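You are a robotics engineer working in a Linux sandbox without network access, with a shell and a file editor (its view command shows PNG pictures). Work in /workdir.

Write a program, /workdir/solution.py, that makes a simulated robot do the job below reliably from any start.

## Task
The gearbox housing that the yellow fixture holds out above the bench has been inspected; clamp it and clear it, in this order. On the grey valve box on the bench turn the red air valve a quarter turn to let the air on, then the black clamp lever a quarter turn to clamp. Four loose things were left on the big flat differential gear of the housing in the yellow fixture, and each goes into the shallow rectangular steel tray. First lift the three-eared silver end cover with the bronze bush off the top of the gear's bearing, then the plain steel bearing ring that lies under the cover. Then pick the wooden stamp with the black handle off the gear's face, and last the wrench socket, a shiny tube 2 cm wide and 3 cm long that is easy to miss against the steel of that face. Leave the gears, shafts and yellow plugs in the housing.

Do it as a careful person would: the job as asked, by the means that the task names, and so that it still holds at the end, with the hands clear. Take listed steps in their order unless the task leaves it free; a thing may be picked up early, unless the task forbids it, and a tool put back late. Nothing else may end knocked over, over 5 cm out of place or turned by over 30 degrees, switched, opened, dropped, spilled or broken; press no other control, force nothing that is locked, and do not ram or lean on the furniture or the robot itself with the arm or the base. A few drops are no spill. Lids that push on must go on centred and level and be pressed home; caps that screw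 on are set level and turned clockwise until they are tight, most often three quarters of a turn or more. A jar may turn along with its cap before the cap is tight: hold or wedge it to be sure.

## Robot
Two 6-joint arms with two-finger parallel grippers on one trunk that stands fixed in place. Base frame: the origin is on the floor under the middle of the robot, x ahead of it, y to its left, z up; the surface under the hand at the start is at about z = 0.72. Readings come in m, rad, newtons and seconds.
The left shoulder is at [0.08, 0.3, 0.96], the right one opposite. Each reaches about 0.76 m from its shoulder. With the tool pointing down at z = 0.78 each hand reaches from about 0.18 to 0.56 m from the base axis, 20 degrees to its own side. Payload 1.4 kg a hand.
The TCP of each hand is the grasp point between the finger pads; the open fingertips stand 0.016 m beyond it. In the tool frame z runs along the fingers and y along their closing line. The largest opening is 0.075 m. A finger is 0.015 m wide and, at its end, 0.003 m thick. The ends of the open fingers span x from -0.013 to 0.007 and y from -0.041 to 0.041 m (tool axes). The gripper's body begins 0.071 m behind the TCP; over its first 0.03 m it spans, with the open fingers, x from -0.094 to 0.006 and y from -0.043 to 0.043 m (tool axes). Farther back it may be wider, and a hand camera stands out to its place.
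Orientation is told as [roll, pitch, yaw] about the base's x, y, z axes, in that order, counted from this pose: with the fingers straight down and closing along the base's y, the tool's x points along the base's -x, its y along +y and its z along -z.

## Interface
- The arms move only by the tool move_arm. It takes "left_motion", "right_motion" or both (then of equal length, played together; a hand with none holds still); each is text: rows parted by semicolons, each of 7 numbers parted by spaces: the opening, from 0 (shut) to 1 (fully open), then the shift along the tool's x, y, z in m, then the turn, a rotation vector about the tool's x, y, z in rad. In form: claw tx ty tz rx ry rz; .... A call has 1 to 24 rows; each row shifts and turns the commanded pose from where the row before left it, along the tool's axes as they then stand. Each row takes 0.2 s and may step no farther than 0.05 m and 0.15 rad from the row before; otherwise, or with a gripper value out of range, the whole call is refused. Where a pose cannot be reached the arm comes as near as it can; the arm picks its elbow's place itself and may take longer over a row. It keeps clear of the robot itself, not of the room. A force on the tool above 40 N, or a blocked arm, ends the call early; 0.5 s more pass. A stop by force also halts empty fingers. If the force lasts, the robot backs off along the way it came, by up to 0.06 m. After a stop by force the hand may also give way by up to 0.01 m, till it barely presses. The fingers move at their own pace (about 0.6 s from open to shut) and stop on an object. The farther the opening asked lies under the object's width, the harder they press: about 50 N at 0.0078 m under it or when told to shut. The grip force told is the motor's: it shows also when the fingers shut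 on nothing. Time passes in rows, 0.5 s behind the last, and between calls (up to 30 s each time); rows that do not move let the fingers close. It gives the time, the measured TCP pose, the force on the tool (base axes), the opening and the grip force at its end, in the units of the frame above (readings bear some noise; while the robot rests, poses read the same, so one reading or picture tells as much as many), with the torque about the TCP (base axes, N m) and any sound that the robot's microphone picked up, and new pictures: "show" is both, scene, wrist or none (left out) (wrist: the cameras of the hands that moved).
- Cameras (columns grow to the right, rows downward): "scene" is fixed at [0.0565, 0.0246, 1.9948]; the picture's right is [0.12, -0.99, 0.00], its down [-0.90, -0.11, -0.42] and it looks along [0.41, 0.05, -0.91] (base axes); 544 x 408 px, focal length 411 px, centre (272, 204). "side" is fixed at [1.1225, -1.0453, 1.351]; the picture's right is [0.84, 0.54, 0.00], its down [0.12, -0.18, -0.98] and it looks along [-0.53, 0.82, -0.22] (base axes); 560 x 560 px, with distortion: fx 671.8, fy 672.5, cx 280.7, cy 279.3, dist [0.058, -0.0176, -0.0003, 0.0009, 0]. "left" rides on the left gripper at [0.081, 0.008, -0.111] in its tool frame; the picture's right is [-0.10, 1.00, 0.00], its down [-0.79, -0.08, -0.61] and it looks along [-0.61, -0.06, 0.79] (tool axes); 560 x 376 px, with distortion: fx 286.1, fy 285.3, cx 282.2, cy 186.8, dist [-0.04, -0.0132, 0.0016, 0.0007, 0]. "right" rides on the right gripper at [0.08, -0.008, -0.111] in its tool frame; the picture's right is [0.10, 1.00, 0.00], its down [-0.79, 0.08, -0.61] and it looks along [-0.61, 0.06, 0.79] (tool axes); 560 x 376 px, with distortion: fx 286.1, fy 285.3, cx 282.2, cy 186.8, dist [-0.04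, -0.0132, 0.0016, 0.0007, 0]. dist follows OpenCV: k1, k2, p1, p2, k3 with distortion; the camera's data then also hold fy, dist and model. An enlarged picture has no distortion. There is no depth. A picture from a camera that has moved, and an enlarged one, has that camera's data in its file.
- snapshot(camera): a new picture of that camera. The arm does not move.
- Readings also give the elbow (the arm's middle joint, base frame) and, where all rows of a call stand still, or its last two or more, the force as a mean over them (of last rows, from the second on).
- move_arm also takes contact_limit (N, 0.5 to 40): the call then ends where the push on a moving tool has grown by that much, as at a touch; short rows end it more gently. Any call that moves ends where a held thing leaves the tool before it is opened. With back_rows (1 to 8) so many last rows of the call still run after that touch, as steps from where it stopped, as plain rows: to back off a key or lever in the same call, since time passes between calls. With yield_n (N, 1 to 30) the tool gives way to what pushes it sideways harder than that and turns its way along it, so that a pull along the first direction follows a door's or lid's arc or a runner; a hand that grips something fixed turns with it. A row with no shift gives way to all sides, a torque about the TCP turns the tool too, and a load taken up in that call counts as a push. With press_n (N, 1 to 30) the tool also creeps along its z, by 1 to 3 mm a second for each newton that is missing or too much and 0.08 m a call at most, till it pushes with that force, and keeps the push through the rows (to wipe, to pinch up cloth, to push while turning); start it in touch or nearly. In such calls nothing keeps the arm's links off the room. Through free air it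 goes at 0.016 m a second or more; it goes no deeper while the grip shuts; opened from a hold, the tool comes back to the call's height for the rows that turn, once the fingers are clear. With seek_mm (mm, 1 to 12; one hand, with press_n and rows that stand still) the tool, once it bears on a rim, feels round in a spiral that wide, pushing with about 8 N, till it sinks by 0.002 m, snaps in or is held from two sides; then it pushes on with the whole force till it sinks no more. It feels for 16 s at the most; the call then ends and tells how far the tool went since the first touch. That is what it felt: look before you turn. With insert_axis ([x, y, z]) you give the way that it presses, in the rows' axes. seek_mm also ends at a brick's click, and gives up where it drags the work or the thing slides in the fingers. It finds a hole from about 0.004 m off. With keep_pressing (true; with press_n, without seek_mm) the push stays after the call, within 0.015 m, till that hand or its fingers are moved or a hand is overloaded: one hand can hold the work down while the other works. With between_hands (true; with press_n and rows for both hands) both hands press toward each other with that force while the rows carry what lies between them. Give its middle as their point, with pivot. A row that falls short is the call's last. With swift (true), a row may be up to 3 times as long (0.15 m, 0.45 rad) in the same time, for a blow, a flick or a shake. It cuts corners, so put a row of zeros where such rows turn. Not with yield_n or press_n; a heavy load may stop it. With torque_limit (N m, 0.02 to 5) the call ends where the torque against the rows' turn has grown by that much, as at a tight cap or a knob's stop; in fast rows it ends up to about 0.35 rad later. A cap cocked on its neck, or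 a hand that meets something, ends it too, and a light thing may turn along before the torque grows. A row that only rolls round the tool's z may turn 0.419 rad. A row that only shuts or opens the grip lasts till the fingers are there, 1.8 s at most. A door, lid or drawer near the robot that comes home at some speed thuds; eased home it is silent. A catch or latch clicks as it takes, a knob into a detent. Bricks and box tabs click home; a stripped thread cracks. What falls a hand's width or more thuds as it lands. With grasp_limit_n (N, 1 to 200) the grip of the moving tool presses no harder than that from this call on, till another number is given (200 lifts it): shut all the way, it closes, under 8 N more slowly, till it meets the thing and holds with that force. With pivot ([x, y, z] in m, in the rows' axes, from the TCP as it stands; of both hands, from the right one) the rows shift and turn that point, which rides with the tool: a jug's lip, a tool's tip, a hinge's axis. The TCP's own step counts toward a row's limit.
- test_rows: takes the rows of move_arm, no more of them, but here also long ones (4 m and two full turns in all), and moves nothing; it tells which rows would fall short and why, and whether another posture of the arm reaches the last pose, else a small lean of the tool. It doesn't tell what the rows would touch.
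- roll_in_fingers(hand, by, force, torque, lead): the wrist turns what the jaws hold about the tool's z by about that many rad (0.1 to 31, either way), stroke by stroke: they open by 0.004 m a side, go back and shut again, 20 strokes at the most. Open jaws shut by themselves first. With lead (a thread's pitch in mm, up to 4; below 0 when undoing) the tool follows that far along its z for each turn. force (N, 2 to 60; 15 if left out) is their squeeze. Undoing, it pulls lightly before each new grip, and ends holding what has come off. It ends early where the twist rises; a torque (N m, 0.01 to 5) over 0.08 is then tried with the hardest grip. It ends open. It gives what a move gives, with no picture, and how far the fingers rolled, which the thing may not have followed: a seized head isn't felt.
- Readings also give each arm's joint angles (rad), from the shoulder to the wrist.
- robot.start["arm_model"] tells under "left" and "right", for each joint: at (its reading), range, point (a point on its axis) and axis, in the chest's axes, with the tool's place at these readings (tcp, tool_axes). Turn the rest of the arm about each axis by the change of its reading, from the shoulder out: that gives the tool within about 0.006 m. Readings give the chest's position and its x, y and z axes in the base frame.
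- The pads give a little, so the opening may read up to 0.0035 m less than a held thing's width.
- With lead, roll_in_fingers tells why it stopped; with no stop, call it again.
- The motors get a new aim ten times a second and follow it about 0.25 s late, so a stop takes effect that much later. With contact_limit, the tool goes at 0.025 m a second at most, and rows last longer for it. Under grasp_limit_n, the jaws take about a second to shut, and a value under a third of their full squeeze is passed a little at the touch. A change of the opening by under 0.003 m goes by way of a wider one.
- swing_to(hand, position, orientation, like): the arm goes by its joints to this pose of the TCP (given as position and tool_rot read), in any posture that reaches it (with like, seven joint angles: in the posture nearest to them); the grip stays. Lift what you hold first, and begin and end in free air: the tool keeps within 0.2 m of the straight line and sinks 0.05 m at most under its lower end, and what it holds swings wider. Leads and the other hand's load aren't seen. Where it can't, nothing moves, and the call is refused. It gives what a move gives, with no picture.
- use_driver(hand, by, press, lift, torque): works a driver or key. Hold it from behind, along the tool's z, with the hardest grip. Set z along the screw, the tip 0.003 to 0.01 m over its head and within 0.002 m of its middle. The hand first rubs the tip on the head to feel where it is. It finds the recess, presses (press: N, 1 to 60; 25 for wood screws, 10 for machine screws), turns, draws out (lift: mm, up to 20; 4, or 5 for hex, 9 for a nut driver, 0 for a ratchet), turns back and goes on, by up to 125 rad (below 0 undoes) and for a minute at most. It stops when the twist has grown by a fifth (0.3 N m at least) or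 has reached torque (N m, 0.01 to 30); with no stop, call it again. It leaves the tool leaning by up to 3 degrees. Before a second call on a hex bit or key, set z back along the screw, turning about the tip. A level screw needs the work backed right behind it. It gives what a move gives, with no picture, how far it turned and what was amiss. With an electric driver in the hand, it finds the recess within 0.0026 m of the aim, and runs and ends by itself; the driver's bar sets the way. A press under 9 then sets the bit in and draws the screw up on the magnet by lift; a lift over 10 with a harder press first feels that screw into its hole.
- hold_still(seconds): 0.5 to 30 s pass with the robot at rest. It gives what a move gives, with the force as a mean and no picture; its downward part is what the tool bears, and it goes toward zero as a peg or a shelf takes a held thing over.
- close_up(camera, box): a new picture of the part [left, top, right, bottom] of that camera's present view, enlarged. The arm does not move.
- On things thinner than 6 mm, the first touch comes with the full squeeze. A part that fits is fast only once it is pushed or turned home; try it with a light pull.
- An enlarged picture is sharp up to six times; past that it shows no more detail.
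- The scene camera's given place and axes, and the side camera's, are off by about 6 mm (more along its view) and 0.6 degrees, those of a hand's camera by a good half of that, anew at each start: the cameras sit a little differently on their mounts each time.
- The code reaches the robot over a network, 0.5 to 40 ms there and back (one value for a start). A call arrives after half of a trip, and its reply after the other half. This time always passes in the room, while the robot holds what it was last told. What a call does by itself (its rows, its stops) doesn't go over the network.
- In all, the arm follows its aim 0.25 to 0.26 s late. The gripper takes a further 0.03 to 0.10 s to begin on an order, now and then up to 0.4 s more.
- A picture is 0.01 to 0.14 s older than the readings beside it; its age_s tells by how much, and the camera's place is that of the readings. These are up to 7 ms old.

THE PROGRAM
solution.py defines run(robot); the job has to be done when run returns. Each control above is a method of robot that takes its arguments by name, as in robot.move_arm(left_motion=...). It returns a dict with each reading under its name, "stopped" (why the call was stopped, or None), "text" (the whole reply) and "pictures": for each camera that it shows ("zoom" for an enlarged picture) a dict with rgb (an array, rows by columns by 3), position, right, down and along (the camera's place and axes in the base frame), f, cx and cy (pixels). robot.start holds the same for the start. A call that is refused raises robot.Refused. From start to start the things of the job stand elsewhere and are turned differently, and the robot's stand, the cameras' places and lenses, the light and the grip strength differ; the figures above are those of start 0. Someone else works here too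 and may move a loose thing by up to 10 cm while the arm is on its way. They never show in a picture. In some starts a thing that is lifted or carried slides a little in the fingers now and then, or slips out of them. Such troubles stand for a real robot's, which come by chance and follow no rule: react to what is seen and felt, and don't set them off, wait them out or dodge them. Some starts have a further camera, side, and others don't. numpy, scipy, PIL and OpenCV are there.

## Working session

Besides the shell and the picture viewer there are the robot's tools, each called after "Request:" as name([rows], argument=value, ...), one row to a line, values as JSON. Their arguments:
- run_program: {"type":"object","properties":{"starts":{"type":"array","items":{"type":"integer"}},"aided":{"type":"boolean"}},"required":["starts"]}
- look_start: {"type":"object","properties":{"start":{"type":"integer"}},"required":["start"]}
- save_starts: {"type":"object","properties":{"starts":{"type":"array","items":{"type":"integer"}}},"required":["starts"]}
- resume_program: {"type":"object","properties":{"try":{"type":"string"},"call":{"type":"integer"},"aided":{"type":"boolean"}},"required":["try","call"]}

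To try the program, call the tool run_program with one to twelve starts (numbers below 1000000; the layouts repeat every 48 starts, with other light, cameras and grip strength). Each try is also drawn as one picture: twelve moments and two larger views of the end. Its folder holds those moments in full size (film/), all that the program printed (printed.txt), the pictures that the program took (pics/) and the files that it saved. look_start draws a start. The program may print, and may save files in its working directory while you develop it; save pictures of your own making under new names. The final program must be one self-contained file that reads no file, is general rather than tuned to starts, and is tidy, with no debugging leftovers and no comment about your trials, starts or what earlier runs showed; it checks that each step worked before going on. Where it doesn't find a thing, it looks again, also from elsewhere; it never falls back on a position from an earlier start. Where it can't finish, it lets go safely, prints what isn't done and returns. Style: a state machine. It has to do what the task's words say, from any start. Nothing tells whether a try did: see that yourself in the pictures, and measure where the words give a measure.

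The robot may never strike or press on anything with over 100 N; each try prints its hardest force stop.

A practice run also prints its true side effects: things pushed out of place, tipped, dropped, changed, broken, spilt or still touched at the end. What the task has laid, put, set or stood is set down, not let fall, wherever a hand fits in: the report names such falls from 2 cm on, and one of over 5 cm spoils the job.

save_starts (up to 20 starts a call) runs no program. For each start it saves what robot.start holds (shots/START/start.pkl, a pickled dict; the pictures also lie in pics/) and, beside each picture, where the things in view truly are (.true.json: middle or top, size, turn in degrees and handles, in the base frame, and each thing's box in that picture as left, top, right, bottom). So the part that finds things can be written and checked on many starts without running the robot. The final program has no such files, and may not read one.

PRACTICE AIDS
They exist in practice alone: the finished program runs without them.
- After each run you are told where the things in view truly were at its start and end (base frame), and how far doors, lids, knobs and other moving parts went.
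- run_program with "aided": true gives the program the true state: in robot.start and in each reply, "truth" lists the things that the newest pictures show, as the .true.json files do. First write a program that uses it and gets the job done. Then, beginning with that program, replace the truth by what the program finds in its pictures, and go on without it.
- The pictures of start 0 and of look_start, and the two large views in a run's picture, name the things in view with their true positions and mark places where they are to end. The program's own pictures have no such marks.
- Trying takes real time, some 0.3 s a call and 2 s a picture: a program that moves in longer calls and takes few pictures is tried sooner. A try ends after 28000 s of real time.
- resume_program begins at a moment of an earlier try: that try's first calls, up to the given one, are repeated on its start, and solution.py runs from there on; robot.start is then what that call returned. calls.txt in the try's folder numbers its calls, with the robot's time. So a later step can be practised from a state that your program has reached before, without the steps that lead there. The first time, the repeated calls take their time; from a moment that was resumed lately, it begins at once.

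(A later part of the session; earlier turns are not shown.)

Request:
run_program(starts=[19,13,6002,6004,6014,6021,6033,6045,6007,6010,6027,6040], aided=true)

```text
start 19: the program ran to its end; ended at 206 s after 146 calls; force stops 0; side effects: none; picture: runs/066_start19/film.png
truly, at the start (base frame, m): red air valve middle [0.343, -0.548, 0.794], turned to 0.0 degrees (shut 0.0, open 90.0); black clamp lever middle [0.276, -0.637, 0.794], turned to 90.0 degrees (shut 0.0, open 90.0); bearing end cover middle [0.655, -0.307, 1.227], turned -135.0 degrees; steel drip tray middle [0.247, -0.301, 0.732], turned -41.0 degrees; bearing outer ring middle [0.654, -0.303, 1.209], turned -135.0 degrees; inspection stamp middle [0.577, -0.282, 1.195], turned -104.0 degrees; socket middle [0.64, -0.23, 1.175], turned -135.0 degrees; gauge plunger middle [0.042, -0.933, 0.801], slid to -0.0 (shut 0.0, open 0.037); plugs drawer middle [0.259, -0.358, 0.597], slid to 0.0 (shut 0.0, open 0.36); taper roller bearing middle [0.481, -0.382, 0.735], turned -45.0 degrees; gauge lifting lever middle [0.015, -0.968, 0.858], turned to -0.0 degrees (shut 0.0, open 60.0); short-pinion output shaft middle [0.59, 0.365, 1.314], turned -95.0 degrees; gearbox housing middle [0.676, 0.366, 1.294], turned -112.0 degrees; input shaft middle [0.656, 0.277, 1.357], turned -61.0 degrees
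truly, at the end (base frame, m): red air valve middle [0.365, -0.548, 0.794], turned to 90.0 degrees (shut 0.0, open 90.0); black clamp lever middle [0.254, -0.637, 0.794], turned to -0.0 degrees (shut 0.0, open 90.0); bearing end cover middle [0.174, -0.41, 0.745], turned 71.0 degrees; steel drip tray middle [0.247, -0.3, 0.732], turned -41.0 degrees; bearing outer ring middle [0.654, -0.303, 1.209], turned -135.0 degrees; inspection stamp middle [0.577, -0.282, 1.195], turned -104.0 degrees; socket middle [0.64, -0.23, 1.175], turned -135.0 degrees; short-pinion output shaft middle [0.59, 0.365, 1.314], turned -95.0 degrees; gearbox housing middle [0.676, 0.366, 1.294], turned -112.0 degrees; input shaft middle [0.656, 0.277, 1.357], turned -61.0 degrees
truly, parts that move: red air valve turns from 0 (shut) to 90 (open) degrees: 0 at the start, 0 to 90 on the way, 90 at the end; black clamp lever turns from 0 (shut) to 90 (open) degrees: 90 at the start, -0 to 90 on the way, -0 at the end; gauge plunger slides from 0 (shut) to 37 (open) mm: -0 at the start, -0 to -0 on the way, -0 at the end; plugs drawer slides from 0 (shut) to 360 (open) mm: 0 at the start, 0 to 0 on the way, 0 at the end; gauge lifting lever turns from 0 (shut) to 60 (open) degrees: -0 at the start, -0 to -0 on the way, -0 at the end; bronze bush slides from 0 (shut) to 11 (open) mm: 0 at the start, 0 to 0 on the way, 0 at the end; yellow clamp jaw slides from -3 (shut) to 40 (open) mm: 0.7 at the start, 0.7 to 0.7 on the way, 0.7 at the end
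Setback: the right arm stopped in row 14 (right hand): the held thing left the tool; the commanded pose is now the measured one.
Setback: there is no room to take up the end cover.
Not done: the end cover, the bearing ring, the stamp, the socket.
[205.6] END real 369

start 13: the program ran to its end; ended at 360 s after 244 calls; force stops 0; side effects: none; picture: runs/066_start13/film.png
truly, at the start (base frame, m): red air valve middle [0.58, -0.096, 0.794], turned to 0.0 degrees (shut 0.0, open 90.0); black clamp lever middle [0.596, -0.205, 0.794], turned to 90.0 degrees (shut 0.0, open 90.0); bearing end cover middle [0.63, 0.296, 1.227], turned -90.0 degrees; steel drip tray middle [0.349, 0.079, 0.732], turned 150.0 degrees; bearing outer ring middle [0.627, 0.299, 1.209], turned -90.0 degrees; inspection stamp middle [0.558, 0.258, 1.195], turned -59.0 degrees; socket middle [0.565, 0.34, 1.175], turned -90.0 degrees; taper roller bearing middle [0.56, 0.28, 0.735], turned -60.0 degrees; taper roller bearing middle [0.56, 0.36, 0.735], turned -90.0 degrees; taper roller bearing middle [0.56, 0.2, 0.735], turned -30.0 degrees; taper roller bearing middle [0.56, 0.12, 0.735], turned 0.0 degrees; blue parts tray middle [0.61, 0.24, 0.729], turned -90.0 degrees; bolts drawer middle [0.386, -0.52, 0.597], slid to 0.0 (shut 0.0, open 0.36); gauge power key middle [0.628, -0.58, 0.855], slid to -0.0 (shut 0.0, open 0.002); gauge plunger middle [0.64, -0.58, 0.801], slid to -0.0 (shut 0.0, open 0.037); differential gear middle [0.627, 0.299, 1.111], turned -39.0 degrees
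truly, at the end (base frame, m): red air valve middle [0.596, -0.08, 0.794], turned to 90.0 degrees (shut 0.0, open 90.0); black clamp lever middle [0.58, -0.221, 0.794], turned to -0.0 degrees (shut 0.0, open 90.0); bearing end cover middle [0.347, 0.031, 0.734], turned -144.0 degrees; steel drip tray middle [0.349, 0.079, 0.732], turned 150.0 degrees; bearing outer ring middle [0.338, 0.128, 0.732], turned -161.0 degrees; inspection stamp middle [0.4, 0.115, 0.758], turned -97.0 degrees; socket middle [0.289, 0.085, 0.738], turned -127.0 degrees; differential gear middle [0.627, 0.299, 1.111], turned -39.0 degrees; taper roller bearing middle [0.56, 0.28, 0.735], turned -60.0 degrees; taper roller bearing middle [0.56, 0.36, 0.735], turned -90.0 degrees; taper roller bearing middle [0.56, 0.2, 0.735], turned -30.0 degrees; short-pinion output shaft middle [0.682, 0.185, 1.082], turned -22.0 degrees; blue parts tray middle [0.61, 0.24, 0.729], turned -90.0 degrees; taper roller bearing middle [0.56, 0.12, 0.735], turned 0.0 degrees; bronze bush middle [0.347, 0.031, 0.745], slid to 0.0 (shut 0.0, open 0.011); gearbox housing middle [0.706, 0.268, 1.061], turned -39.0 degrees
truly, parts that move: red air valve turns from 0 (shut) to 90 (open) degrees: 0 at the start, 0 to 90 on the way, 90 at the end; black clamp lever turns from 0 (shut) to 90 (open) degrees: 90 at the start, -0 to 90 on the way, -0 at the end; bolts drawer slides from 0 (shut) to 360 (open) mm: 0 at the start, 0 to 0 on the way, 0 at the end; gauge power key slides from 0 (shut) to 2 (open) mm: -0 at the start, -0 to -0 on the way, -0 at the end; gauge plunger slides from 0 (shut) to 37 (open) mm: -0 at the start, -0 to -0 on the way, -0 at the end; plugs drawer slides from 0 (shut) to 360 (open)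 mm: 0 at the start, 0 to 0 on the way, 0 at the end; gauge lifting lever turns from 0 (shut) to 60 (open) degrees: -0 at the start, -0 to -0 on the way, -0 at the end; bronze bush slides from 0 (shut) to 11 (open) mm: 0 at the start, 0 to 0 on the way, 0 at the end
All done.
[359.9] END real 458

start 6002: the program ran to its end; ended at 486 s after 312 calls; force stops 0; side effects: none; picture: runs/066_start6002/film.png
truly, at the start (base frame, m): red air valve middle [0.63, -0.146, 0.794], turned to 0.0 degrees (shut 0.0, open 90.0); black clamp lever middle [0.646, -0.255, 0.794], turned to 90.0 degrees (shut 0.0, open 90.0); bearing end cover middle [0.68, 0.246, 1.227], turned -90.0 degrees; steel drip tray middle [0.371, -0.115, 0.732], turned 87.0 degrees; bearing outer ring middle [0.677, 0.249, 1.209], turned -90.0 degrees; inspection stamp middle [0.608, 0.208, 1.195], turned -59.0 degrees; socket middle [0.615, 0.29, 1.175], turned -90.0 degrees; taper roller bearing middle [0.61, 0.31, 0.735], turned -90.0 degrees; taper roller bearing middle [0.61, 0.23, 0.735], turned -60.0 degrees; taper roller bearing middle [0.61, 0.15, 0.735], turned -30.0 degrees; blue parts tray middle [0.66, 0.19, 0.729], turned -90.0 degrees; taper roller bearing middle [0.61, 0.07, 0.735], turned 0.0 degrees; differential gear middle [0.677, 0.249, 1.111], turned -39.0 degrees; plugs drawer middle [0.436, -0.07, 0.597], slid to 0.0 (shut 0.0, open 0.36); bolts drawer middle [0.436, -0.57, 0.597], slid to 0.0 (shut 0.0, open 0.36); short-pinion output shaft middle [0.732, 0.135, 1.082], turned -22.0 degrees
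truly, at the end (base frame, m): red air valve middle [0.646, -0.13, 0.794], turned to 90.0 degrees (shut 0.0, open 90.0); black clamp lever middle [0.63, -0.271, 0.794], turned to -0.0 degrees (shut 0.0, open 90.0); bearing end cover middle [0.413, -0.134, 0.734], turned -145.0 degrees; steel drip tray middle [0.371, -0.115, 0.732], turned 87.0 degrees; bearing outer ring middle [0.332, -0.085, 0.732], turned -157.0 degrees; inspection stamp middle [0.31, -0.15, 0.758], turned -91.0 degrees; socket middle [0.444, -0.068, 0.738], turned -143.0 degrees; differential gear middle [0.677, 0.249, 1.111], turned -39.0 degrees; taper roller bearing middle [0.61, 0.23, 0.735], turned -60.0 degrees; taper roller bearing middle [0.61, 0.31, 0.735], turned -90.0 degrees; taper roller bearing middle [0.61, 0.15, 0.735], turned -30.0 degrees; short-pinion output shaft middle [0.732, 0.135, 1.082], turned -22.0 degrees; blue parts tray middle [0.66, 0.19, 0.729], turned -90.0 degrees; taper roller bearing middle [0.61, 0.07, 0.735], turned 0.0 degrees; gearbox housing middle [0.756, 0.218, 1.061], turned -39.0 degrees; wide-gear output shaft middle [0.808, 0.261, 1.079], turned -5.0 degrees
truly, parts that move: red air valve turns from 0 (shut) to 90 (open) degrees: 0 at the start, 0 to 90 on the way, 90 at the end; black clamp lever turns from 0 (shut) to 90 (open) degrees: 90 at the start, -0 to 90 on the way, -0 at the end; plugs drawer slides from 0 (shut) to 360 (open) mm: 0 at the start, 0 to 0 on the way, 0 at the end; bolts drawer slides from 0 (shut) to 360 (open) mm: 0 at the start, 0 to 0 on the way, 0 at the end; gauge plunger slides from 0 (shut) to 37 (open) mm: -0 at the start, -0 to -0 on the way, -0 at the end; bronze bush slides from 0 (shut) to 11 (open) mm: 0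 at the start, 0 to 0 on the way, 0 at the end; yellow clamp jaw slides from -3 (shut) to 40 (open) mm: 0.7 at the start, 0.7 to 0.7 on the way, 0.7 at the end
Setback: the fingers did not get the end cover.
All done.
[486.1] END real 581

start 6004: the program ran to its end; ended at 440 s after 290 calls; force stops 0; side effects: none; picture: runs/066_start6004/film.png
truly, at the start (base frame, m): red air valve middle [0.63, -0.096, 0.794], turned to 0.0 degrees (shut 0.0, open 90.0); black clamp lever middle [0.646, -0.205, 0.794], turned to 90.0 degrees (shut 0.0, open 90.0); bearing end cover middle [0.68, 0.296, 1.227], turned -90.0 degrees; steel drip tray middle [0.426, -0.122, 0.732], turned -46.0 degrees; bearing outer ring middle [0.677, 0.299, 1.209], turned -90.0 degrees; inspection stamp middle [0.608, 0.258, 1.195], turned -59.0 degrees; socket middle [0.615, 0.34, 1.175], turned -90.0 degrees; taper roller bearing middle [0.61, 0.28, 0.735], turned -60.0 degrees; taper roller bearing middle [0.61, 0.36, 0.735], turned -90.0 degrees; taper roller bearing middle [0.61, 0.2, 0.735], turned -30.0 degrees; blue parts tray middle [0.66, 0.24, 0.729], turned -90.0 degrees; taper roller bearing middle [0.61, 0.12, 0.735], turned 0.0 degrees; differential gear middle [0.677, 0.299, 1.111], turned -39.0 degrees; bolts drawer middle [0.436, -0.52, 0.597], slid to 0.0 (shut 0.0, open 0.36); gauge power key middle [0.678, -0.58, 0.855], slid to -0.0 (shut 0.0, open 0.002); short-pinion output shaft middle [0.732, 0.185, 1.082], turned -22.0 degrees
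truly, at the end (base frame, m): red air valve middle [0.646, -0.08, 0.794], turned to 90.0 degrees (shut 0.0, open 90.0); black clamp lever middle [0.63, -0.221, 0.794], turned to -0.0 degrees (shut 0.0, open 90.0); bearing end cover middle [0.41, -0.17, 0.734], turned -150.0 degrees; steel drip tray middle [0.426, -0.122, 0.732], turned -46.0 degrees; bearing outer ring middle [0.429, -0.072, 0.732], turned -120.0 degrees; inspection stamp middle [0.485, -0.107, 0.758], turned -78.0 degrees; socket middle [0.335, -0.123, 0.738], turned -105.0 degrees; differential gear middle [0.677, 0.299, 1.111], turned -39.0 degrees; taper roller bearing middle [0.61, 0.28, 0.735], turned -60.0 degrees; taper roller bearing middle [0.61, 0.36, 0.735], turned -90.0 degrees; taper roller bearing middle [0.61, 0.2, 0.735], turned -30.0 degrees; short-pinion output shaft middle [0.732, 0.185, 1.082], turned -22.0 degrees; blue parts tray middle [0.66, 0.24, 0.729], turned -90.0 degrees; taper roller bearing middle [0.61, 0.12, 0.735], turned 0.0 degrees; gearbox housing middle [0.756, 0.268, 1.061], turned -39.0 degrees; wide-gear output shaft middle [0.808, 0.311, 1.079], turned -5.0 degrees
truly, parts that move: red air valve turns from 0 (shut) to 90 (open) degrees: 0 at the start, 0 to 90 on the way, 90 at the end; black clamp lever turns from 0 (shut) to 90 (open) degrees: 90 at the start, 0 to 90 on the way, -0 at the end; bolts drawer slides from 0 (shut) to 360 (open) mm: 0 at the start, 0 to 0 on the way, 0 at the end; gauge power key slides from 0 (shut) to 2 (open) mm: -0 at the start, -0 to -0 on the way, -0 at the end; plugs drawer slides from 0 (shut) to 360 (open) mm: 0 at the start, 0 to 0 on the way, 0 at the end; gauge plunger slides from 0 (shut) to 37 (open) mm: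 -0 at the start, -0 to -0 on the way, -0 at the end; gauge lifting lever turns from 0 (shut) to 60 (open) degrees: -0 at the start, -0 to -0 on the way, -0 at the end; bronze bush slides from 0 (shut) to 11 (open) mm: 0 at the start, 0 to 0 on the way, 0 at the end
All done.
[439.7] END real 554

start 6014: the program ran to its end; ended at 447 s after 290 calls; force stops 0; side effects: none; picture: runs/066_start6014/film.png
truly, at the start (base frame, m): red air valve middle [0.63, -0.146, 0.794], turned to 0.0 degrees (shut 0.0, open 90.0); black clamp lever middle [0.646, -0.255, 0.794], turned to 90.0 degrees (shut 0.0, open 90.0); bearing end cover middle [0.68, 0.246, 1.227], turned -90.0 degrees; steel drip tray middle [0.384, -0.053, 0.732], turned -93.0 degrees; bearing outer ring middle [0.677, 0.249, 1.209], turned -90.0 degrees; inspection stamp middle [0.608, 0.208, 1.195], turned -59.0 degrees; socket middle [0.615, 0.29, 1.175], turned -90.0 degrees; taper roller bearing middle [0.61, 0.31, 0.735], turned -90.0 degrees; taper roller bearing middle [0.61, 0.23, 0.735], turned -60.0 degrees; taper roller bearing middle [0.61, 0.15, 0.735], turned -30.0 degrees; blue parts tray middle [0.66, 0.19, 0.729], turned -90.0 degrees; taper roller bearing middle [0.61, 0.07, 0.735], turned 0.0 degrees; plugs drawer middle [0.436, -0.07, 0.597], slid to 0.0 (shut 0.0, open 0.36); differential gear middle [0.677, 0.249, 1.111], turned -39.0 degrees; bolts drawer middle [0.436, -0.57, 0.597], slid to 0.0 (shut 0.0, open 0.36); short-pinion output shaft middle [0.732, 0.135, 1.082], turned -22.0 degrees
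truly, at the end (base frame, m): red air valve middle [0.646, -0.13, 0.794], turned to 90.0 degrees (shut 0.0, open 90.0); black clamp lever middle [0.63, -0.271, 0.794], turned to -0.0 degrees (shut 0.0, open 90.0); bearing end cover middle [0.429, -0.064, 0.734], turned -129.0 degrees; steel drip tray middle [0.384, -0.054, 0.732], turned -93.0 degrees; bearing outer ring middle [0.343, -0.02, 0.732], turned -135.0 degrees; inspection stamp middle [0.322, -0.083, 0.758], turned -88.0 degrees; socket middle [0.435, 0.006, 0.738], turned -152.0 degrees; differential gear middle [0.677, 0.249, 1.111], turned -39.0 degrees; taper roller bearing middle [0.61, 0.23, 0.735], turned -60.0 degrees; taper roller bearing middle [0.61, 0.31, 0.735], turned -90.0 degrees; taper roller bearing middle [0.61, 0.15, 0.735], turned -30.0 degrees; short-pinion output shaft middle [0.732, 0.135, 1.082], turned -22.0 degrees; blue parts tray middle [0.66, 0.19, 0.729], turned -90.0 degrees; taper roller bearing middle [0.61, 0.07, 0.735], turned 0.0 degrees; gearbox housing middle [0.756, 0.218, 1.061], turned -39.0 degrees; wide-gear output shaft middle [0.808, 0.261, 1.079], turned -5.0 degrees
truly, parts that move: red air valve turns from 0 (shut) to 90 (open) degrees: 0 at the start, 0 to 90 on the way, 90 at the end; black clamp lever turns from 0 (shut) to 90 (open) degrees: 90 at the start, -0 to 90 on the way, -0 at the end; plugs drawer slides from 0 (shut) to 360 (open) mm: 0 at the start, 0 to 0 on the way, 0 at the end; bolts drawer slides from 0 (shut) to 360 (open) mm: 0 at the start, 0 to 0 on the way, 0 at the end; gauge plunger slides from 0 (shut) to 37 (open) mm: -0 at the start, -0 to -0 on the way, -0 at the end; gauge lifting lever turns from 0 (shut) to 60 (open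) degrees: -0 at the start, -0 to -0 on the way, -0 at the end; bronze bush slides from 0 (shut) to 11 (open) mm: 0 at the start, 0 to 0 on the way, 0 at the end; yellow clamp jaw slides from -3 (shut) to 40 (open) mm: 0.7 at the start, 0.7 to 0.7 on the way, 0.7 at the end
All done.
[446.9] END real 573

start 6021: the program ran to its end; ended at 401 s after 267 calls; force stops 0; side effects: none; picture: runs/066_start6021/film.png
truly, at the start (base frame, m): red air valve middle [0.63, -0.146, 0.794], turned to 0.0 degrees (shut 0.0, open 90.0); black clamp lever middle [0.646, -0.255, 0.794], turned to 90.0 degrees (shut 0.0, open 90.0); bearing end cover middle [0.68, 0.246, 1.227], turned -90.0 degrees; steel drip tray middle [0.403, 0.033, 0.732], turned -142.0 degrees; bearing outer ring middle [0.677, 0.249, 1.209], turned -90.0 degrees; inspection stamp middle [0.608, 0.208, 1.195], turned -59.0 degrees; socket middle [0.615, 0.29, 1.175], turned -90.0 degrees; taper roller bearing middle [0.61, 0.31, 0.735], turned -90.0 degrees; taper roller bearing middle [0.61, 0.23, 0.735], turned -60.0 degrees; taper roller bearing middle [0.61, 0.15, 0.735], turned -30.0 degrees; blue parts tray middle [0.66, 0.19, 0.729], turned -90.0 degrees; taper roller bearing middle [0.61, 0.07, 0.735], turned 0.0 degrees; differential gear middle [0.677, 0.249, 1.111], turned -39.0 degrees; plugs drawer middle [0.436, -0.07, 0.597], slid to 0.0 (shut 0.0, open 0.36); bolts drawer middle [0.436, -0.57, 0.597], slid to 0.0 (shut 0.0, open 0.36); short-pinion output shaft middle [0.732, 0.135, 1.082], turned -22.0 degrees
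truly, at the end (base frame, m): red air valve middle [0.646, -0.13, 0.794], turned to 90.0 degrees (shut 0.0, open 90.0); black clamp lever middle [0.63, -0.271, 0.794], turned to -0.0 degrees (shut 0.0, open 90.0); bearing end cover middle [0.443, 0.01, 0.734], turned -111.0 degrees; steel drip tray middle [0.403, 0.033, 0.732], turned -142.0 degrees; bearing outer ring middle [0.351, 0.056, 0.732], turned -140.0 degrees; inspection stamp middle [0.403, 0.096, 0.758], turned -62.0 degrees; socket middle [0.407, -0.053, 0.738], turned -111.0 degrees; differential gear middle [0.677, 0.249, 1.111], turned -39.0 degrees; taper roller bearing middle [0.61, 0.31, 0.735], turned -90.0 degrees; taper roller bearing middle [0.61, 0.23, 0.735], turned -60.0 degrees; taper roller bearing middle [0.61, 0.15, 0.735], turned -30.0 degrees; short-pinion output shaft middle [0.732, 0.135, 1.082], turned -22.0 degrees; bronze bush middle [0.443, 0.01, 0.745], slid to 0.0 (shut 0.0, open 0.011); blue parts tray middle [0.66, 0.19, 0.729], turned -90.0 degrees; taper roller bearing middle [0.61, 0.07, 0.735], turned 0.0 degrees; gearbox housing middle [0.756, 0.218, 1.061], turned -39.0 degrees
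truly, parts that move: red air valve turns from 0 (shut) to 90 (open) degrees: 0 at the start, 0 to 90 on the way, 90 at the end; black clamp lever turns from 0 (shut) to 90 (open) degrees: 90 at the start, -0 to 90 on the way, -0 at the end; plugs drawer slides from 0 (shut) to 360 (open) mm: 0 at the start, 0 to 0 on the way, 0 at the end; bolts drawer slides from 0 (shut) to 360 (open) mm: 0 at the start, 0 to 0 on the way, 0 at the end; gauge plunger slides from 0 (shut) to 37 (open) mm: -0 at the start, -0 to -0 on the way, -0 at the end; gauge lifting lever turns from 0 (shut) to 60 (open) degrees: -0 at the start, -0 to -0 on the way, -0 at the end; bronze bush slides from 0 (shut) to 11 (open) mm: 0 at the start, 0 to 0 on the way, 0 at the end; yellow clamp jaw slides from -3 (shut) to 40 (open) mm: 0.7 at the start, 0.7 to 0.7 on the way, 0.7 at the end
All done.
[400.6] END real 513

start 6033: the program ran to its end; ended at 450 s after 302 calls; force stops 0; side effects: none; picture: runs/066_start6033/film.png
truly, at the start (base frame, m): red air valve middle [0.63, -0.146, 0.794], turned to 0.0 degrees (shut 0.0, open 90.0); black clamp lever middle [0.646, -0.255, 0.794], turned to 90.0 degrees (shut 0.0, open 90.0); bearing end cover middle [0.68, 0.246, 1.227], turned -90.0 degrees; steel drip tray middle [0.382, -0.171, 0.732], turned -75.0 degrees; bearing outer ring middle [0.677, 0.249, 1.209], turned -90.0 degrees; inspection stamp middle [0.608, 0.208, 1.195], turned -59.0 degrees; socket middle [0.615, 0.29, 1.175], turned -90.0 degrees; taper roller bearing middle [0.61, 0.31, 0.735], turned -90.0 degrees; taper roller bearing middle [0.61, 0.23, 0.735], turned -60.0 degrees; taper roller bearing middle [0.61, 0.15, 0.735],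 turned -30.0 degrees; blue parts tray middle [0.66, 0.19, 0.729], turned -90.0 degrees; taper roller bearing middle [0.61, 0.07, 0.735], turned 0.0 degrees; differential gear middle [0.677, 0.249, 1.111], turned -39.0 degrees; plugs drawer middle [0.436, -0.07, 0.597], slid to 0.0 (shut 0.0, open 0.36); bolts drawer middle [0.436, -0.57, 0.597], slid to 0.0 (shut 0.0, open 0.36); short-pinion output shaft middle [0.732, 0.135, 1.082], turned -22.0 degrees
truly, at the end (base frame, m): red air valve middle [0.646, -0.13, 0.794], turned to 90.0 degrees (shut 0.0, open 90.0); black clamp lever middle [0.63, -0.271, 0.794], turned to -0.0 degrees (shut 0.0, open 90.0); bearing end cover middle [0.424, -0.183, 0.734], turned -130.0 degrees; steel drip tray middle [0.382, -0.171, 0.732], turned -75.0 degrees; bearing outer ring middle [0.336, -0.162, 0.732], turned -148.0 degrees; inspection stamp middle [0.326, -0.223, 0.758], turned -81.0 degrees; socket middle [0.42, -0.102, 0.738], turned -119.0 degrees; differential gear middle [0.677, 0.249, 1.111], turned -39.0 degrees; taper roller bearing middle [0.61, 0.23, 0.735], turned -60.0 degrees; taper roller bearing middle [0.61, 0.31, 0.735], turned -90.0 degrees; taper roller bearing middle [0.61, 0.15, 0.735], turned -30.0 degrees; short-pinion output shaft middle [0.732, 0.135, 1.082], turned -22.0 degrees; blue parts tray middle [0.66, 0.19, 0.729], turned -90.0 degrees; taper roller bearing middle [0.61, 0.07, 0.735], turned 0.0 degrees; gearbox housing middle [0.756, 0.218, 1.061], turned -39.0 degrees; wide-gear output shaft middle [0.808, 0.261, 1.079], turned -5.0 degrees
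truly, parts that move: red air valve turns from 0 (shut) to 90 (open) degrees: 0 at the start, 0 to 90 on the way, 90 at the end; black clamp lever turns from 0 (shut) to 90 (open) degrees: 90 at the start, -0 to 90 on the way, -0 at the end; plugs drawer slides from 0 (shut) to 360 (open) mm: 0 at the start, 0 to 0 on the way, 0 at the end; bolts drawer slides from 0 (shut) to 360 (open) mm: 0 at the start, 0 to 0 on the way, 0 at the end; gauge power key slides from 0 (shut) to 2 (open) mm: -0 at the start, -0 to -0 on the way, -0 at the end; bronze bush slides from 0 (shut) to 11 (open) mm: 0 at the start, 0 to 0 on the way, 0 at the end; gauge plunger slides from 0 (shut) to 37 (open) mm: -0 at the start, -0 to -0 on the way, -0 at the end; gauge lifting lever turns from 0 (shut) to 60 (open) degrees: -0 at the start, -0 to -0 on the way, -0 at the end
All done.
[449.8] END real 568

start 6045: the program ran to its end; ended at 510 s after 327 calls; force stops 0; side effects: none; picture: runs/066_start6045/film.png
truly, at the start (base frame, m): red air valve middle [0.63, -0.096, 0.794], turned to 0.0 degrees (shut 0.0, open 90.0); black clamp lever middle [0.646, -0.205, 0.794], turned to 90.0 degrees (shut 0.0, open 90.0); bearing end cover middle [0.68, 0.296, 1.227], turned -90.0 degrees; steel drip tray middle [0.381, -0.051, 0.732], turned 77.0 degrees; bearing outer ring middle [0.677, 0.299, 1.209], turned -90.0 degrees; inspection stamp middle [0.608, 0.258, 1.195], turned -59.0 degrees; socket middle [0.615, 0.34, 1.175], turned -90.0 degrees; taper roller bearing middle [0.61, 0.28, 0.735], turned -60.0 degrees; taper roller bearing middle [0.61, 0.36, 0.735], turned -90.0 degrees; taper roller bearing middle [0.61, 0.2, 0.735], turned -30.0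 degrees; blue parts tray middle [0.66, 0.24, 0.729], turned -90.0 degrees; taper roller bearing middle [0.61, 0.12, 0.735], turned 0.0 degrees; bolts drawer middle [0.436, -0.52, 0.597], slid to 0.0 (shut 0.0, open 0.36); differential gear middle [0.677, 0.299, 1.111], turned -39.0 degrees; gauge power key middle [0.678, -0.58, 0.855], slid to -0.0 (shut 0.0, open 0.002); plugs drawer middle [0.436, -0.02, 0.597], slid to 0.0 (shut 0.0, open 0.36)
truly, at the end (base frame, m): red air valve middle [0.646, -0.08, 0.794], turned to 90.0 degrees (shut 0.0, open 90.0); black clamp lever middle [0.63, -0.221, 0.794], turned to -0.0 degrees (shut 0.0, open 90.0); bearing end cover middle [0.424, -0.084, 0.734], turned -159.0 degrees; steel drip tray middle [0.381, -0.051, 0.732], turned 77.0 degrees; bearing outer ring middle [0.343, -0.015, 0.732], turned 122.0 degrees; inspection stamp middle [0.315, -0.081, 0.758], turned -92.0 degrees; socket middle [0.457, -0.013, 0.738], turned -155.0 degrees; differential gear middle [0.677, 0.299, 1.111], turned -39.0 degrees; taper roller bearing middle [0.61, 0.28, 0.735], turned -60.0 degrees; taper roller bearing middle [0.61, 0.36, 0.735], turned -90.0 degrees; taper roller bearing middle [0.61, 0.2, 0.735], turned -30.0 degrees; short-pinion output shaft middle [0.732, 0.185, 1.082], turned -22.0 degrees; taper roller bearing middle [0.61, 0.12, 0.735], turned 0.0 degrees; blue parts tray middle [0.66, 0.24, 0.729], turned -90.0 degrees; gearbox housing middle [0.756, 0.268, 1.061], turned -39.0 degrees; wide-gear output shaft middle [0.808, 0.311, 1.079], turned -5.0 degrees
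truly, parts that move: red air valve turns from 0 (shut) to 90 (open) degrees: 0 at the start, 0 to 90 on the way, 90 at the end; black clamp lever turns from 0 (shut) to 90 (open) degrees: 90 at the start, -0 to 90 on the way, -0 at the end; bolts drawer slides from 0 (shut) to 360 (open) mm: 0 at the start, 0 to 0 on the way, 0 at the end; gauge power key slides from 0 (shut) to 2 (open) mm: -0 at the start, -0 to -0 on the way, -0 at the end; plugs drawer slides from 0 (shut) to 360 (open) mm: 0 at the start, 0 to 0 on the way, 0 at the end; gauge plunger slides from 0 (shut) to 37 (open) mm: -0 at the start, -0 to -0 on the way, -0 at the end; gauge lifting lever turns from 0 (shut) to 60 (open) degrees: -0 at the start, -0 to -0 on the way, -0 at the end; bronze bush slides from 0 (shut) to 11 (open) mm: 0 at the start, 0 to 0 on the way, 0 at the end
Setback: the left arm stopped in row 9 (left hand): the held thing left the tool; the commanded pose is now the measured one.
All done.
[510.4] END real 610

start 6007: the program ran to its end; ended at 367 s after 235 calls; force stops 0; side effects: none; picture: runs/066_start6007/film.png
truly, at the start (base frame, m): red air valve middle [0.58, -0.046, 0.794], turned to 0.0 degrees (shut 0.0, open 90.0); black clamp lever middle [0.596, -0.155, 0.794], turned to 90.0 degrees (shut 0.0, open 90.0); bearing end cover middle [0.63, 0.346, 1.227], turned -90.0 degrees; steel drip tray middle [0.338, -0.014, 0.732], turned -109.0 degrees; bearing outer ring middle [0.627, 0.349, 1.209], turned -90.0 degrees; inspection stamp middle [0.558, 0.308, 1.195], turned -59.0 degrees; socket middle [0.565, 0.39, 1.175], turned -90.0 degrees; taper roller bearing middle [0.56, 0.33, 0.735], turned -60.0 degrees;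 taper roller bearing middle [0.56, 0.25, 0.735], turned -30.0 degrees; taper roller bearing middle [0.56, 0.41, 0.735], turned -90.0 degrees; taper roller bearing middle [0.56, 0.17, 0.735], turned 0.0 degrees; gauge power key middle [0.628, -0.53, 0.855], slid to -0.0 (shut 0.0, open 0.002); bolts drawer middle [0.386, -0.47, 0.597], slid to 0.0 (shut 0.0, open 0.36); blue parts tray middle [0.61, 0.29, 0.729], turned -90.0 degrees; gauge plunger middle [0.64, -0.53, 0.801], slid to -0.0 (shut 0.0, open 0.037); gauge lifting lever middle [0.645, -0.574, 0.858], turned to -0.0 degrees (shut 0.0, open 60.0)
truly, at the end (base frame, m): red air valve middle [0.596, -0.03, 0.794], turned to 90.0 degrees (shut 0.0, open 90.0); black clamp lever middle [0.58, -0.171, 0.794], turned to -0.0 degrees (shut 0.0, open 90.0); bearing end cover middle [0.376, -0.035, 0.734], turned -160.0 degrees; steel drip tray middle [0.338, -0.014, 0.732], turned -109.0 degrees; bearing outer ring middle [0.303, 0.027, 0.732], turned -174.0 degrees; inspection stamp middle [0.275, -0.041, 0.758], turned -149.0 degrees; socket middle [0.402, 0.03, 0.738], turned 129.0 degrees; differential gear middle [0.627, 0.349, 1.111], turned -39.0 degrees; taper roller bearing middle [0.56, 0.33, 0.735], turned -60.0 degrees; taper roller bearing middle [0.56, 0.25, 0.735], turned -30.0 degrees; taper roller bearing middle [0.56, 0.41, 0.735], turned -90.0 degrees; short-pinion output shaft middle [0.682, 0.235, 1.082], turned -22.0 degrees; taper roller bearing middle [0.56, 0.17, 0.735], turned 0.0 degrees; blue parts tray middle [0.61, 0.29, 0.729], turned -90.0 degrees; gauge power key middle [0.628, -0.53, 0.855], slid to -0.0 (shut 0.0, open 0.002); gearbox housing middle [0.706, 0.318, 1.061],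 turned -39.0 degrees
truly, parts that move: red air valve turns from 0 (shut) to 90 (open) degrees: 0 at the start, 0 to 90 on the way, 90 at the end; black clamp lever turns from 0 (shut) to 90 (open) degrees: 90 at the start, -0 to 90 on the way, -0 at the end; gauge power key slides from 0 (shut) to 2 (open) mm: -0 at the start, -0 to -0 on the way, -0 at the end; bolts drawer slides from 0 (shut) to 360 (open) mm: 0 at the start, 0 to 0 on the way, 0 at the end; gauge plunger slides from 0 (shut) to 37 (open) mm: -0 at the start, -0 to -0 on the way, -0 at the end; gauge lifting lever turns from 0 (shut) to 60 (open) degrees: -0 at the start, -0 to -0 on the way, -0 at the end; plugs drawer slides from 0 (shut) to 360 (open) mm: 0 at the start, 0 to 0 on the way, 0 at the end; bronze bush slides from 0 (shut) to 11 (open) mm: 0 at the start, 0 to 0 on the way, 0 at the end
Setback: the left hand does not recognise what is before it.
All done.
[366.9] END real 467

start 6010: the program ran to its end; ended at 453 s after 297 calls; force stops 0; side effects: none; picture: runs/066_start6010/film.png
truly, at the start (base frame, m): red air valve middle [0.58, -0.146, 0.794], turned to 0.0 degrees (shut 0.0, open 90.0); black clamp lever middle [0.596, -0.255, 0.794], turned to 90.0 degrees (shut 0.0, open 90.0); bearing end cover middle [0.63, 0.246, 1.227], turned -90.0 degrees; steel drip tray middle [0.394, -0.217, 0.732], turned 16.0 degrees; bearing outer ring middle [0.627, 0.249, 1.209], turned -90.0 degrees; inspection stamp middle [0.558, 0.208, 1.195], turned -59.0 degrees; socket middle [0.565, 0.29, 1.175], turned -90.0 degrees; taper roller bearing middle [0.56, 0.31, 0.735], turned -90.0 degrees; taper roller bearing middle [0.56, 0.23, 0.735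], turned -60.0 degrees; taper roller bearing middle [0.56, 0.15, 0.735], turned -30.0 degrees; blue parts tray middle [0.61, 0.19, 0.729], turned -90.0 degrees; plugs drawer middle [0.386, -0.07, 0.597], slid to 0.0 (shut 0.0, open 0.36); taper roller bearing middle [0.56, 0.07, 0.735], turned 0.0 degrees; bolts drawer middle [0.386, -0.57, 0.597], slid to 0.0 (shut 0.0, open 0.36); differential gear middle [0.627, 0.249, 1.111], turned -39.0 degrees; gauge plunger middle [0.64, -0.63, 0.801], slid to -0.0 (shut 0.0, open 0.037)
truly, at the end (base frame, m): red air valve middle [0.596, -0.13, 0.794], turned to 90.0 degrees (shut 0.0, open 90.0); black clamp lever middle [0.58, -0.271, 0.794], turned to -0.0 degrees (shut 0.0, open 90.0); bearing end cover middle [0.416, -0.245, 0.734], turned -142.0 degrees; steel drip tray middle [0.393, -0.219, 0.732], turned 16.0 degrees; bearing outer ring middle [0.412, -0.155, 0.732], turned -81.0 degrees; inspection stamp middle [0.347, -0.19, 0.758], turned -106.0 degrees; socket middle [0.371, -0.305, 0.738], turned -117.0 degrees; differential gear middle [0.627, 0.249, 1.111], turned -39.0 degrees; taper roller bearing middle [0.56, 0.31, 0.735], turned -90.0 degrees; taper roller bearing middle [0.56, 0.23, 0.735], turned -60.0 degrees; taper roller bearing middle [0.56, 0.15, 0.735], turned -30.0 degrees; short-pinion output shaft middle [0.682, 0.135, 1.082], turned -22.0 degrees; blue parts tray middle [0.61, 0.19, 0.729], turned -90.0 degrees; taper roller bearing middle [0.56, 0.07, 0.735], turned 0.0 degrees; gearbox housing middle [0.706, 0.218, 1.061], turned -39.0 degrees; wide-gear output shaft middle [0.758, 0.261, 1.079], turned -5.0 degrees
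truly, parts that move: red air valve turns from 0 (shut) to 90 (open) degrees: 0 at the start, 0 to 90 on the way, 90 at the end; black clamp lever turns from 0 (shut) to 90 (open) degrees: 90 at the start, -0 to 90 on the way, -0 at the end; plugs drawer slides from 0 (shut) to 360 (open) mm: 0 at the start, 0 to 0 on the way, 0 at the end; bolts drawer slides from 0 (shut) to 360 (open) mm: 0 at the start, 0 to 0 on the way, 0 at the end; gauge plunger slides from 0 (shut) to 37 (open) mm: -0 at the start, -0 to -0 on the way, -0 at the end; gauge lifting lever turns from 0 (shut) to 60 (open) degrees: -0 at the start, -0 to -0 on the way, -0 at the end; bronze bush slides from 0 (shut) to 11 (open) mm: 0 at the start, 0 to 0 on the way, 0 at the end; yellow clamp jaw slides from -3 (shut) to 40 (open) mm: 0.7 at the start, 0.7 to 0.7 on the way, 0.7 at the end
Setback: the left arm stopped in row 24 (left hand): the held thing left the tool; the commanded pose is now the measured one.
All done.
[453.4] END real 575

start 6027: the program ran to its end; ended at 384 s after 239 calls; force stops 0; side effects: none; picture: runs/066_start6027/film.png
truly, at the start (base frame, m): red air valve middle [0.58, -0.146, 0.794], turned to 0.0 degrees (shut 0.0, open 90.0); black clamp lever middle [0.596, -0.255, 0.794], turned to 90.0 degrees (shut 0.0, open 90.0); bearing end cover middle [0.63, 0.246, 1.227], turned -90.0 degrees; steel drip tray middle [0.344, -0.192, 0.732], turned 55.0 degrees; bearing outer ring middle [0.627, 0.249, 1.209], turned -90.0 degrees; inspection stamp middle [0.558, 0.208, 1.195], turned -59.0 degrees; socket middle [0.565, 0.29, 1.175], turned -90.0 degrees; taper roller bearing middle [0.56, 0.31, 0.735], turned -90.0 degrees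; taper roller bearing middle [0.56, 0.23, 0.735], turned -60.0 degrees; taper roller bearing middle [0.56, 0.15, 0.735], turned -30.0 degrees; blue parts tray middle [0.61, 0.19, 0.729], turned -90.0 degrees; plugs drawer middle [0.386, -0.07, 0.597], slid to 0.0 (shut 0.0, open 0.36); taper roller bearing middle [0.56, 0.07, 0.735], turned 0.0 degrees; differential gear middle [0.627, 0.249, 1.111], turned -39.0 degrees; gauge plunger middle [0.64, -0.63, 0.801], slid to -0.0 (shut 0.0, open 0.037)
truly, at the end (base frame, m): red air valve middle [0.596, -0.13, 0.794], turned to 90.0 degrees (shut 0.0, open 90.0); black clamp lever middle [0.58, -0.271, 0.794], turned to -0.0 degrees (shut 0.0, open 90.0); bearing end cover middle [0.369, -0.236, 0.734], turned -176.0 degrees; steel drip tray middle [0.344, -0.192, 0.732], turned 55.0 degrees; bearing outer ring middle [0.322, -0.146, 0.732], turned -111.0 degrees; inspection stamp middle [0.272, -0.192, 0.758], turned -151.0 degrees; socket middle [0.421, -0.181, 0.738], turned -165.0 degrees; differential gear middle [0.627, 0.249, 1.111], turned -39.0 degrees; taper roller bearing middle [0.56, 0.31, 0.735], turned -90.0 degrees; taper roller bearing middle [0.56, 0.23, 0.735], turned -60.0 degrees; taper roller bearing middle [0.56, 0.15, 0.735], turned -30.0 degrees; blue parts tray middle [0.61, 0.19, 0.729], turned -90.0 degrees; short-pinion output shaft middle [0.682, 0.135, 1.082], turned -22.0 degrees; taper roller bearing middle [0.56, 0.07, 0.735], turned 0.0 degrees; bronze bush middle [0.369, -0.236, 0.745], slid to 0.0 (shut 0.0, open 0.011); gearbox housing middle [0.706, 0.218, 1.061], turned -39.0 degrees
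truly, parts that move: red air valve turns from 0 (shut) to 90 (open) degrees: 0 at the start, 0 to 90 on the way, 90 at the end; black clamp lever turns from 0 (shut) to 90 (open) degrees: 90 at the start, -0 to 90 on the way, -0 at the end; plugs drawer slides from 0 (shut) to 360 (open) mm: 0 at the start, 0 to 0 on the way, 0 at the end; gauge plunger slides from 0 (shut) to 37 (open) mm: -0 at the start, -0 to -0 on the way, -0 at the end; bronze bush slides from 0 (shut) to 11 (open) mm: 0 at the start, 0 to 0 on the way, 0 at the end; bolts drawer slides from 0 (shut) to 360 (open) mm: 0 at the start, 0 to 0 on the way, 0 at the end; yellow clamp jaw slides from -3 (shut) to 40 (open) mm: 0.7 at the start, 0.7 to 0.7 on the way, 0.7 at the end; gauge power key slides from 0 (shut) to 2 (open) mm: -0 at the start, -0 to -0 on the way, -0 at the end
All done.
[383.5] END real 492

start 6040: the program ran to its end; ended at 381 s after 242 calls; force stops 0; side effects: none; picture: runs/066_start6040/film.png
truly, at the start (base frame, m): red air valve middle [0.58, -0.146, 0.794], turned to 0.0 degrees (shut 0.0, open 90.0); black clamp lever middle [0.596, -0.255, 0.794], turned to 90.0 degrees (shut 0.0, open 90.0); bearing end cover middle [0.63, 0.246, 1.227], turned -90.0 degrees; steel drip tray middle [0.396, -0.195, 0.732], turned 55.0 degrees; bearing outer ring middle [0.627, 0.249, 1.209], turned -90.0 degrees; inspection stamp middle [0.558, 0.208, 1.195], turned -59.0 degrees; socket middle [0.565, 0.29, 1.175], turned -90.0 degrees; taper roller bearing middle [0.56, 0.31, 0.735], turned -90.0 degrees; taper roller bearing middle [0.56, 0.23, 0.735], turned -60.0 degrees; taper roller bearing middle [0.56, 0.15, 0.735], turned -30.0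 degrees; blue parts tray middle [0.61, 0.19, 0.729], turned -90.0 degrees; plugs drawer middle [0.386, -0.07, 0.597], slid to 0.0 (shut 0.0, open 0.36); taper roller bearing middle [0.56, 0.07, 0.735], turned 0.0 degrees; differential gear middle [0.627, 0.249, 1.111], turned -39.0 degrees; gauge plunger middle [0.64, -0.63, 0.801], slid to -0.0 (shut 0.0, open 0.037)
truly, at the end (base frame, m): red air valve middle [0.596, -0.13, 0.794], turned to 90.0 degrees (shut 0.0, open 90.0); black clamp lever middle [0.58, -0.271, 0.794], turned to -0.0 degrees (shut 0.0, open 90.0); bearing end cover middle [0.418, -0.226, 0.734], turned -142.0 degrees; steel drip tray middle [0.396, -0.195, 0.732], turned 55.0 degrees; bearing outer ring middle [0.376, -0.155, 0.732], turned -122.0 degrees; inspection stamp middle [0.318, -0.191, 0.758], turned -121.0 degrees; socket middle [0.478, -0.188, 0.738], turned -115.0 degrees; differential gear middle [0.627, 0.249, 1.111], turned -39.0 degrees; taper roller bearing middle [0.56, 0.31, 0.735], turned -90.0 degrees; taper roller bearing middle [0.56, 0.23, 0.735], turned -60.0 degrees; taper roller bearing middle [0.56, 0.15, 0.735], turned -30.0 degrees; short-pinion output shaft middle [0.682, 0.135, 1.082], turned -22.0 degrees; blue parts tray middle [0.61, 0.19, 0.729], turned -90.0 degrees; taper roller bearing middle [0.56, 0.07, 0.735], turned 0.0 degrees; wide-gear output shaft middle [0.758, 0.261, 1.079], turned -5.0 degrees; gearbox housing middle [0.706, 0.218, 1.061], turned -39.0 degrees
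truly, parts that move: red air valve turns from 0 (shut) to 90 (open) degrees: 0 at the start, 0 to 90 on the way, 90 at the end; black clamp lever turns from 0 (shut) to 90 (open) degrees: 90 at the start, -0 to 90 on the way, -0 at the end; plugs drawer slides from 0 (shut) to 360 (open) mm: 0 at the start, 0 to 0 on the way, 0 at the end; gauge plunger slides from 0 (shut) to 37 (open) mm: -0 at the start, -0 to -0 on the way, -0 at the end; gauge lifting lever turns from 0 (shut) to 60 (open) degrees: -0 at the start, -0 to -0 on the way, -0 at the end; bronze bush slides from 0 (shut) to 11 (open) mm: 0 at the start, 0 to 0 on the way, 0 at the end; bolts drawer slides from 0 (shut) to 360 (open) mm: 0 at the start, 0 to 0 on the way, 0 at the end; yellow clamp jaw slides from -3 (shut) to 40 (open) mm: 0.7 at the start, 0.7 to 0.7 on the way, 0.7 at the end
All done.
[381.2] END real 490
```

```bash
cd /workdir; awk '/STATE close_in/{p=1} p' runs/066_start19/log.txt | cut -c1-190 | head -70
```

```text
[108.4] STATE close_in end cover real 130
[111.5]   move [ 638.  -299.3 1255.8] dip 11 miss [-1.3  0.4  0.3] lag [ 0.4  0.7 -2.1] w 44.5 elbow 0.78
[111.5]   aim [ 638.  -299.3 1255.8] from [-1.3  0.4  0.3] to [-1.3  0.4  0.3] dip 10.9 F [6.2 0.  6.6]
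[113.0]   move [ 656.  -298.7 1250.8] dip 11 miss [ 0.2  0.  -1.7] lag [ 0.7  0.7 -3.8] w 44.5 elbow 0.665
[113.9]   aim [ 653.9 -298.8 1245.7] from [-1.9 -0.1 -6.9] to [-2.6  0.1  0. ] dip 11.6 F [ 5.7 -1.7  4.8]
[115.2]   jaws 0.36 0.029 F [ 5.6 -1.2  5. ]
[116.5]   jaws 0.0 0.0289 F [-5.2 -0.9 -0.1]
[116.5] STATE lift end cover real 138
[117.8]   move [ 646.3 -299.  1268. ] dip 12 miss [-1.6 -0.4  3.9] lag [-0.8  0.2 -1.1] w 28.9 elbow 0.398
[121.2]   move [ 428.2 -303.7 1270. ] dip 12 miss [ 1.2 -0.4 21.8] lag [-1.  -0.1 21.2] w 28.9 elbow 1.525
[121.2] STATE carry end cover real 143
[121.2]     TRUTH bearing end cover [ 424. -309. 1222.] -132.0 tilt 4 [1.208, 1.235]
[121.2]   seek steel drip tray [] at [ 250.9 -295.4  720. ] yaw -41 moved [ 6.8 -5.9  0. ] e 0.30 t 0.00
[121.2]   seek steel drip tray [26] at [ 244.8 -291.3  720. ] yaw -40 moved [-6.1  4.1  0. ] e 0.42 t 0.00
[124.3]   move [ 373.2 -126.3 1270. ] dip 17 miss [ 0.1  1.8 -5.3] lag [-0.9  1.6 15.7] w 28.8 elbow 1.374
[124.3]     TRUTH bearing end cover [ 370. -137. 1249.] -102.0 tilt 4 [1.235, 1.262]
[124.3]   seek steel drip tray [] at [ 245.1 -288.2  720. ] yaw -41 moved [1.  1.3 0. ] e 0.61 t 0.00
[124.3]   seek steel drip tray [27] at [ 244.1 -289.4  720. ] yaw -40 moved [-1.1 -1.1  0. ] e 0.60 t 0.00
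[124.3] STATE lay_down end cover real 150
[124.3]   plan_place [ 286.8 -278.   757.8] [69.2 44.   0. ] gap 20.7 local [24. 40.  4.]
[129.9]   heard heard: thud
[129.9]   STOP stopped in row 14 (right hand): the held thing left the tool; the commanded pose is now the measured one
[129.9] TROUBLE the right arm stopped in row 14 (right hand): the held thing left the tool; the commanded pose is now the measured one
[129.9] STATE recover end cover real 156
[131.1]   jaws 0.0 0.0001 F [-0.3  0.6 -2.7]
[131.1] STATE search end cover real 157
[131.1]     TRUTH bearing end cover [ 174. -410.  745.] 71.0 tilt 23 [0.714, 0.775]
[131.1]   seek steel drip tray [] at [ 248.6 -293.4  720. ] yaw -36 moved [ 4.5 -4.1  0. ] e 0.33 t 0.00
[131.1]   seek steel drip tray [28] at [ 245.3 -290.2  720. ] yaw -41 moved [-3.3  3.2  0. ] e 0.55 t 0.00
[131.1]   changes 29 0
[134.2]   move [ 373.2 -126.3 1270. ] dip 30 miss [-0.7  2.4 -1.7] lag [-0.7  2.6 -1.7] w 0.1 elbow 0.937
[134.2]   seek steel drip tray [] at [ 246.5 -286.4  720. ] yaw -40 moved [1.3 3.8 0. ] e 0.53 t 0.00
[134.2]   seek steel drip tray [30] at [ 244.6 -289.3  720. ] yaw -40 moved [-2.  -2.9  0. ] e 0.57 t 0.00
[134.2]   changes 31 1
[134.2]   recognise bearing end cover 32 spot [ 165.4 -407.   720. ] foot [ 174.2 -398.1  719.3] tilt 23 e 0.49
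[142.8]   move [ 263.9  -15.9 1270. ] dip 30 miss [ 0.6 -1.3 -0.3] lag [-0.1  1.2 -1.9] w 0.1 elbow 0.942
[142.8]   seek steel drip tray [] at [ 246.9 -286.2  720. ] yaw -41 moved [2.3 3.1 0. ] e 0.53 t 0.00
[142.8]   seek steel drip tray [33] at [ 245.2 -289.5  720. ] yaw -40 moved [-1.7 -3.2  0. ] e 0.58 t 0.00
[142.8]   changes 34 1
[142.8]   recognise bearing end cover 35 spot [ 165.4 -407.   720. ] foot [ 179.9 -395.9  736.2] tilt 25 e 0.49
[142.8]   recognise bearing end cover 36 spot [ 658.  -294.8 1161. ] foot [ 609.3 -305.4 1161.3] tilt 138 e 0.22
[142.8] STATE view_astray end cover real 252
[163.1]   move [ 284.7 -283.1  880. ] dip 76 miss [-1.4 -1.7 -0.8] lag [-1.6 -0.6 -2.9] w 74.5 elbow 2.424
[163.1]   register tray 37 e 0.62 off [-5.9 -0.2  4.9] [-2.   3.5  1.7] change [-0.1 -0.9 -0.8] [-0.3 -0.2 -0.3] q [-0.6  0.1 -0.7  4.3 -1.9  1.1] [ 8.6 -2.9  4. ]
[163.1]   seek steel drip tray [] at [ 244.8 -289.9  720. ] yaw -40 moved [-0.4 -0.4  0. ] e 0.65 t 0.00
[168.2]   move [ 237.6 -446.8  879.3] dip 88 miss [1.2 0.7 1.7] lag [-0.3  0.1 -1.2] w 74.5 elbow 2.239
[168.2]   recognise bearing end cover 38 spot [ 174.2 -398.1  720. ] foot [ 174.  -405.7  719.9] tilt 180 e 0.58
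[168.2]   seek bearing end cover [39] at [ 174.3 -405.7  749.7] yaw -144 moved [ 0.4 -0.  -1.3] e 0.58 t 0.00
[168.2] TROUBLE there is no room to take up the end cover
[168.2] TROUBLE there is no room to take up the end cover
[168.2] STATE recover end cover real 298
[168.2] STATE search end cover real 298
[181.7]   move [ 428.2 -303.7 1270. ] dip 30 miss [2.4 1.5 0.6] lag [ 2.2  1.9 -0.6] w 74.5 elbow 0.911
[181.7]   seek steel drip tray [] at [ 255.5 -274.2  720. ] yaw -42 moved [10.3 15.3  0. ] e 0.37 t 0.00
[181.7]   seek steel drip tray [40] at [ 252.1 -279.9  720. ] yaw -40 moved [-3.4 -5.8  0. ] e 0.41 t 0.00
[181.7]   changes 41 0
[184.3]   move [ 373.2 -126.3 1270. ] dip 30 miss [-2.2  0.7  1.2] lag [-0.   2.6  0.7] w 74.5 elbow 0.937
[184.3]   seek steel drip tray [] at [ 245.8 -286.9  720. ] yaw -40 moved [0.6 2.5 0. ] e 0.53 t 0.00
[184.3]   seek steel drip tray [42] at [ 245.2 -289.6  720. ] yaw -40 moved [-0.6 -2.6  0. ] e 0.57 t 0.00
[184.3]   changes 43 0
[186.6]   move [ 263.9  -15.9 1270. ] dip 30 miss [ 1.4 -2.1  2. ] lag [1.5 0.4 2.7] w 74.5 elbow 0.962
[186.6]   seek steel drip tray [] at [ 246.5 -286.8  720. ] yaw -40 moved [1.3 2.8 0. ] e 0.51 t 0.00
[186.6]   seek steel drip tray [44] at [ 245.1 -289.5  720. ] yaw -40 moved [-1.4 -2.7  0. ] e 0.58 t 0.00
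[186.6]   changes 45 0
[186.6]   recognise bearing end cover 46 spot [ 658.  -294.8 1161. ] foot [ 611.4 -313.2 1161.5] tilt 139 e 0.23
[186.6] STATE view_gear end cover real 324
[198.0]   move [ 428.2 -303.7 1270. ] dip 30 miss [-0.3  1.1 -3.4] lag [ 1.2  1.6 -0.8] w 44.7 elbow 0.862
[198.0]   seek bearing end cover [47] at [ 655.7 -295.2 1217. ] yaw 20 moved [-1.5  3.5  0. ] e 0.31 t 0.02
[198.0]   seek bearing end cover [48] at [ 656.4 -294.7 1217. ] yaw 52 moved [-0.8  4.   0. ] e 0.32 t 0.02
[198.0]   seek bearing end cover [49] at [ 656.5 -295.  1217. ] yaw 72 moved [-0.7  3.7  0. ] e 0.32 t 0.02
```

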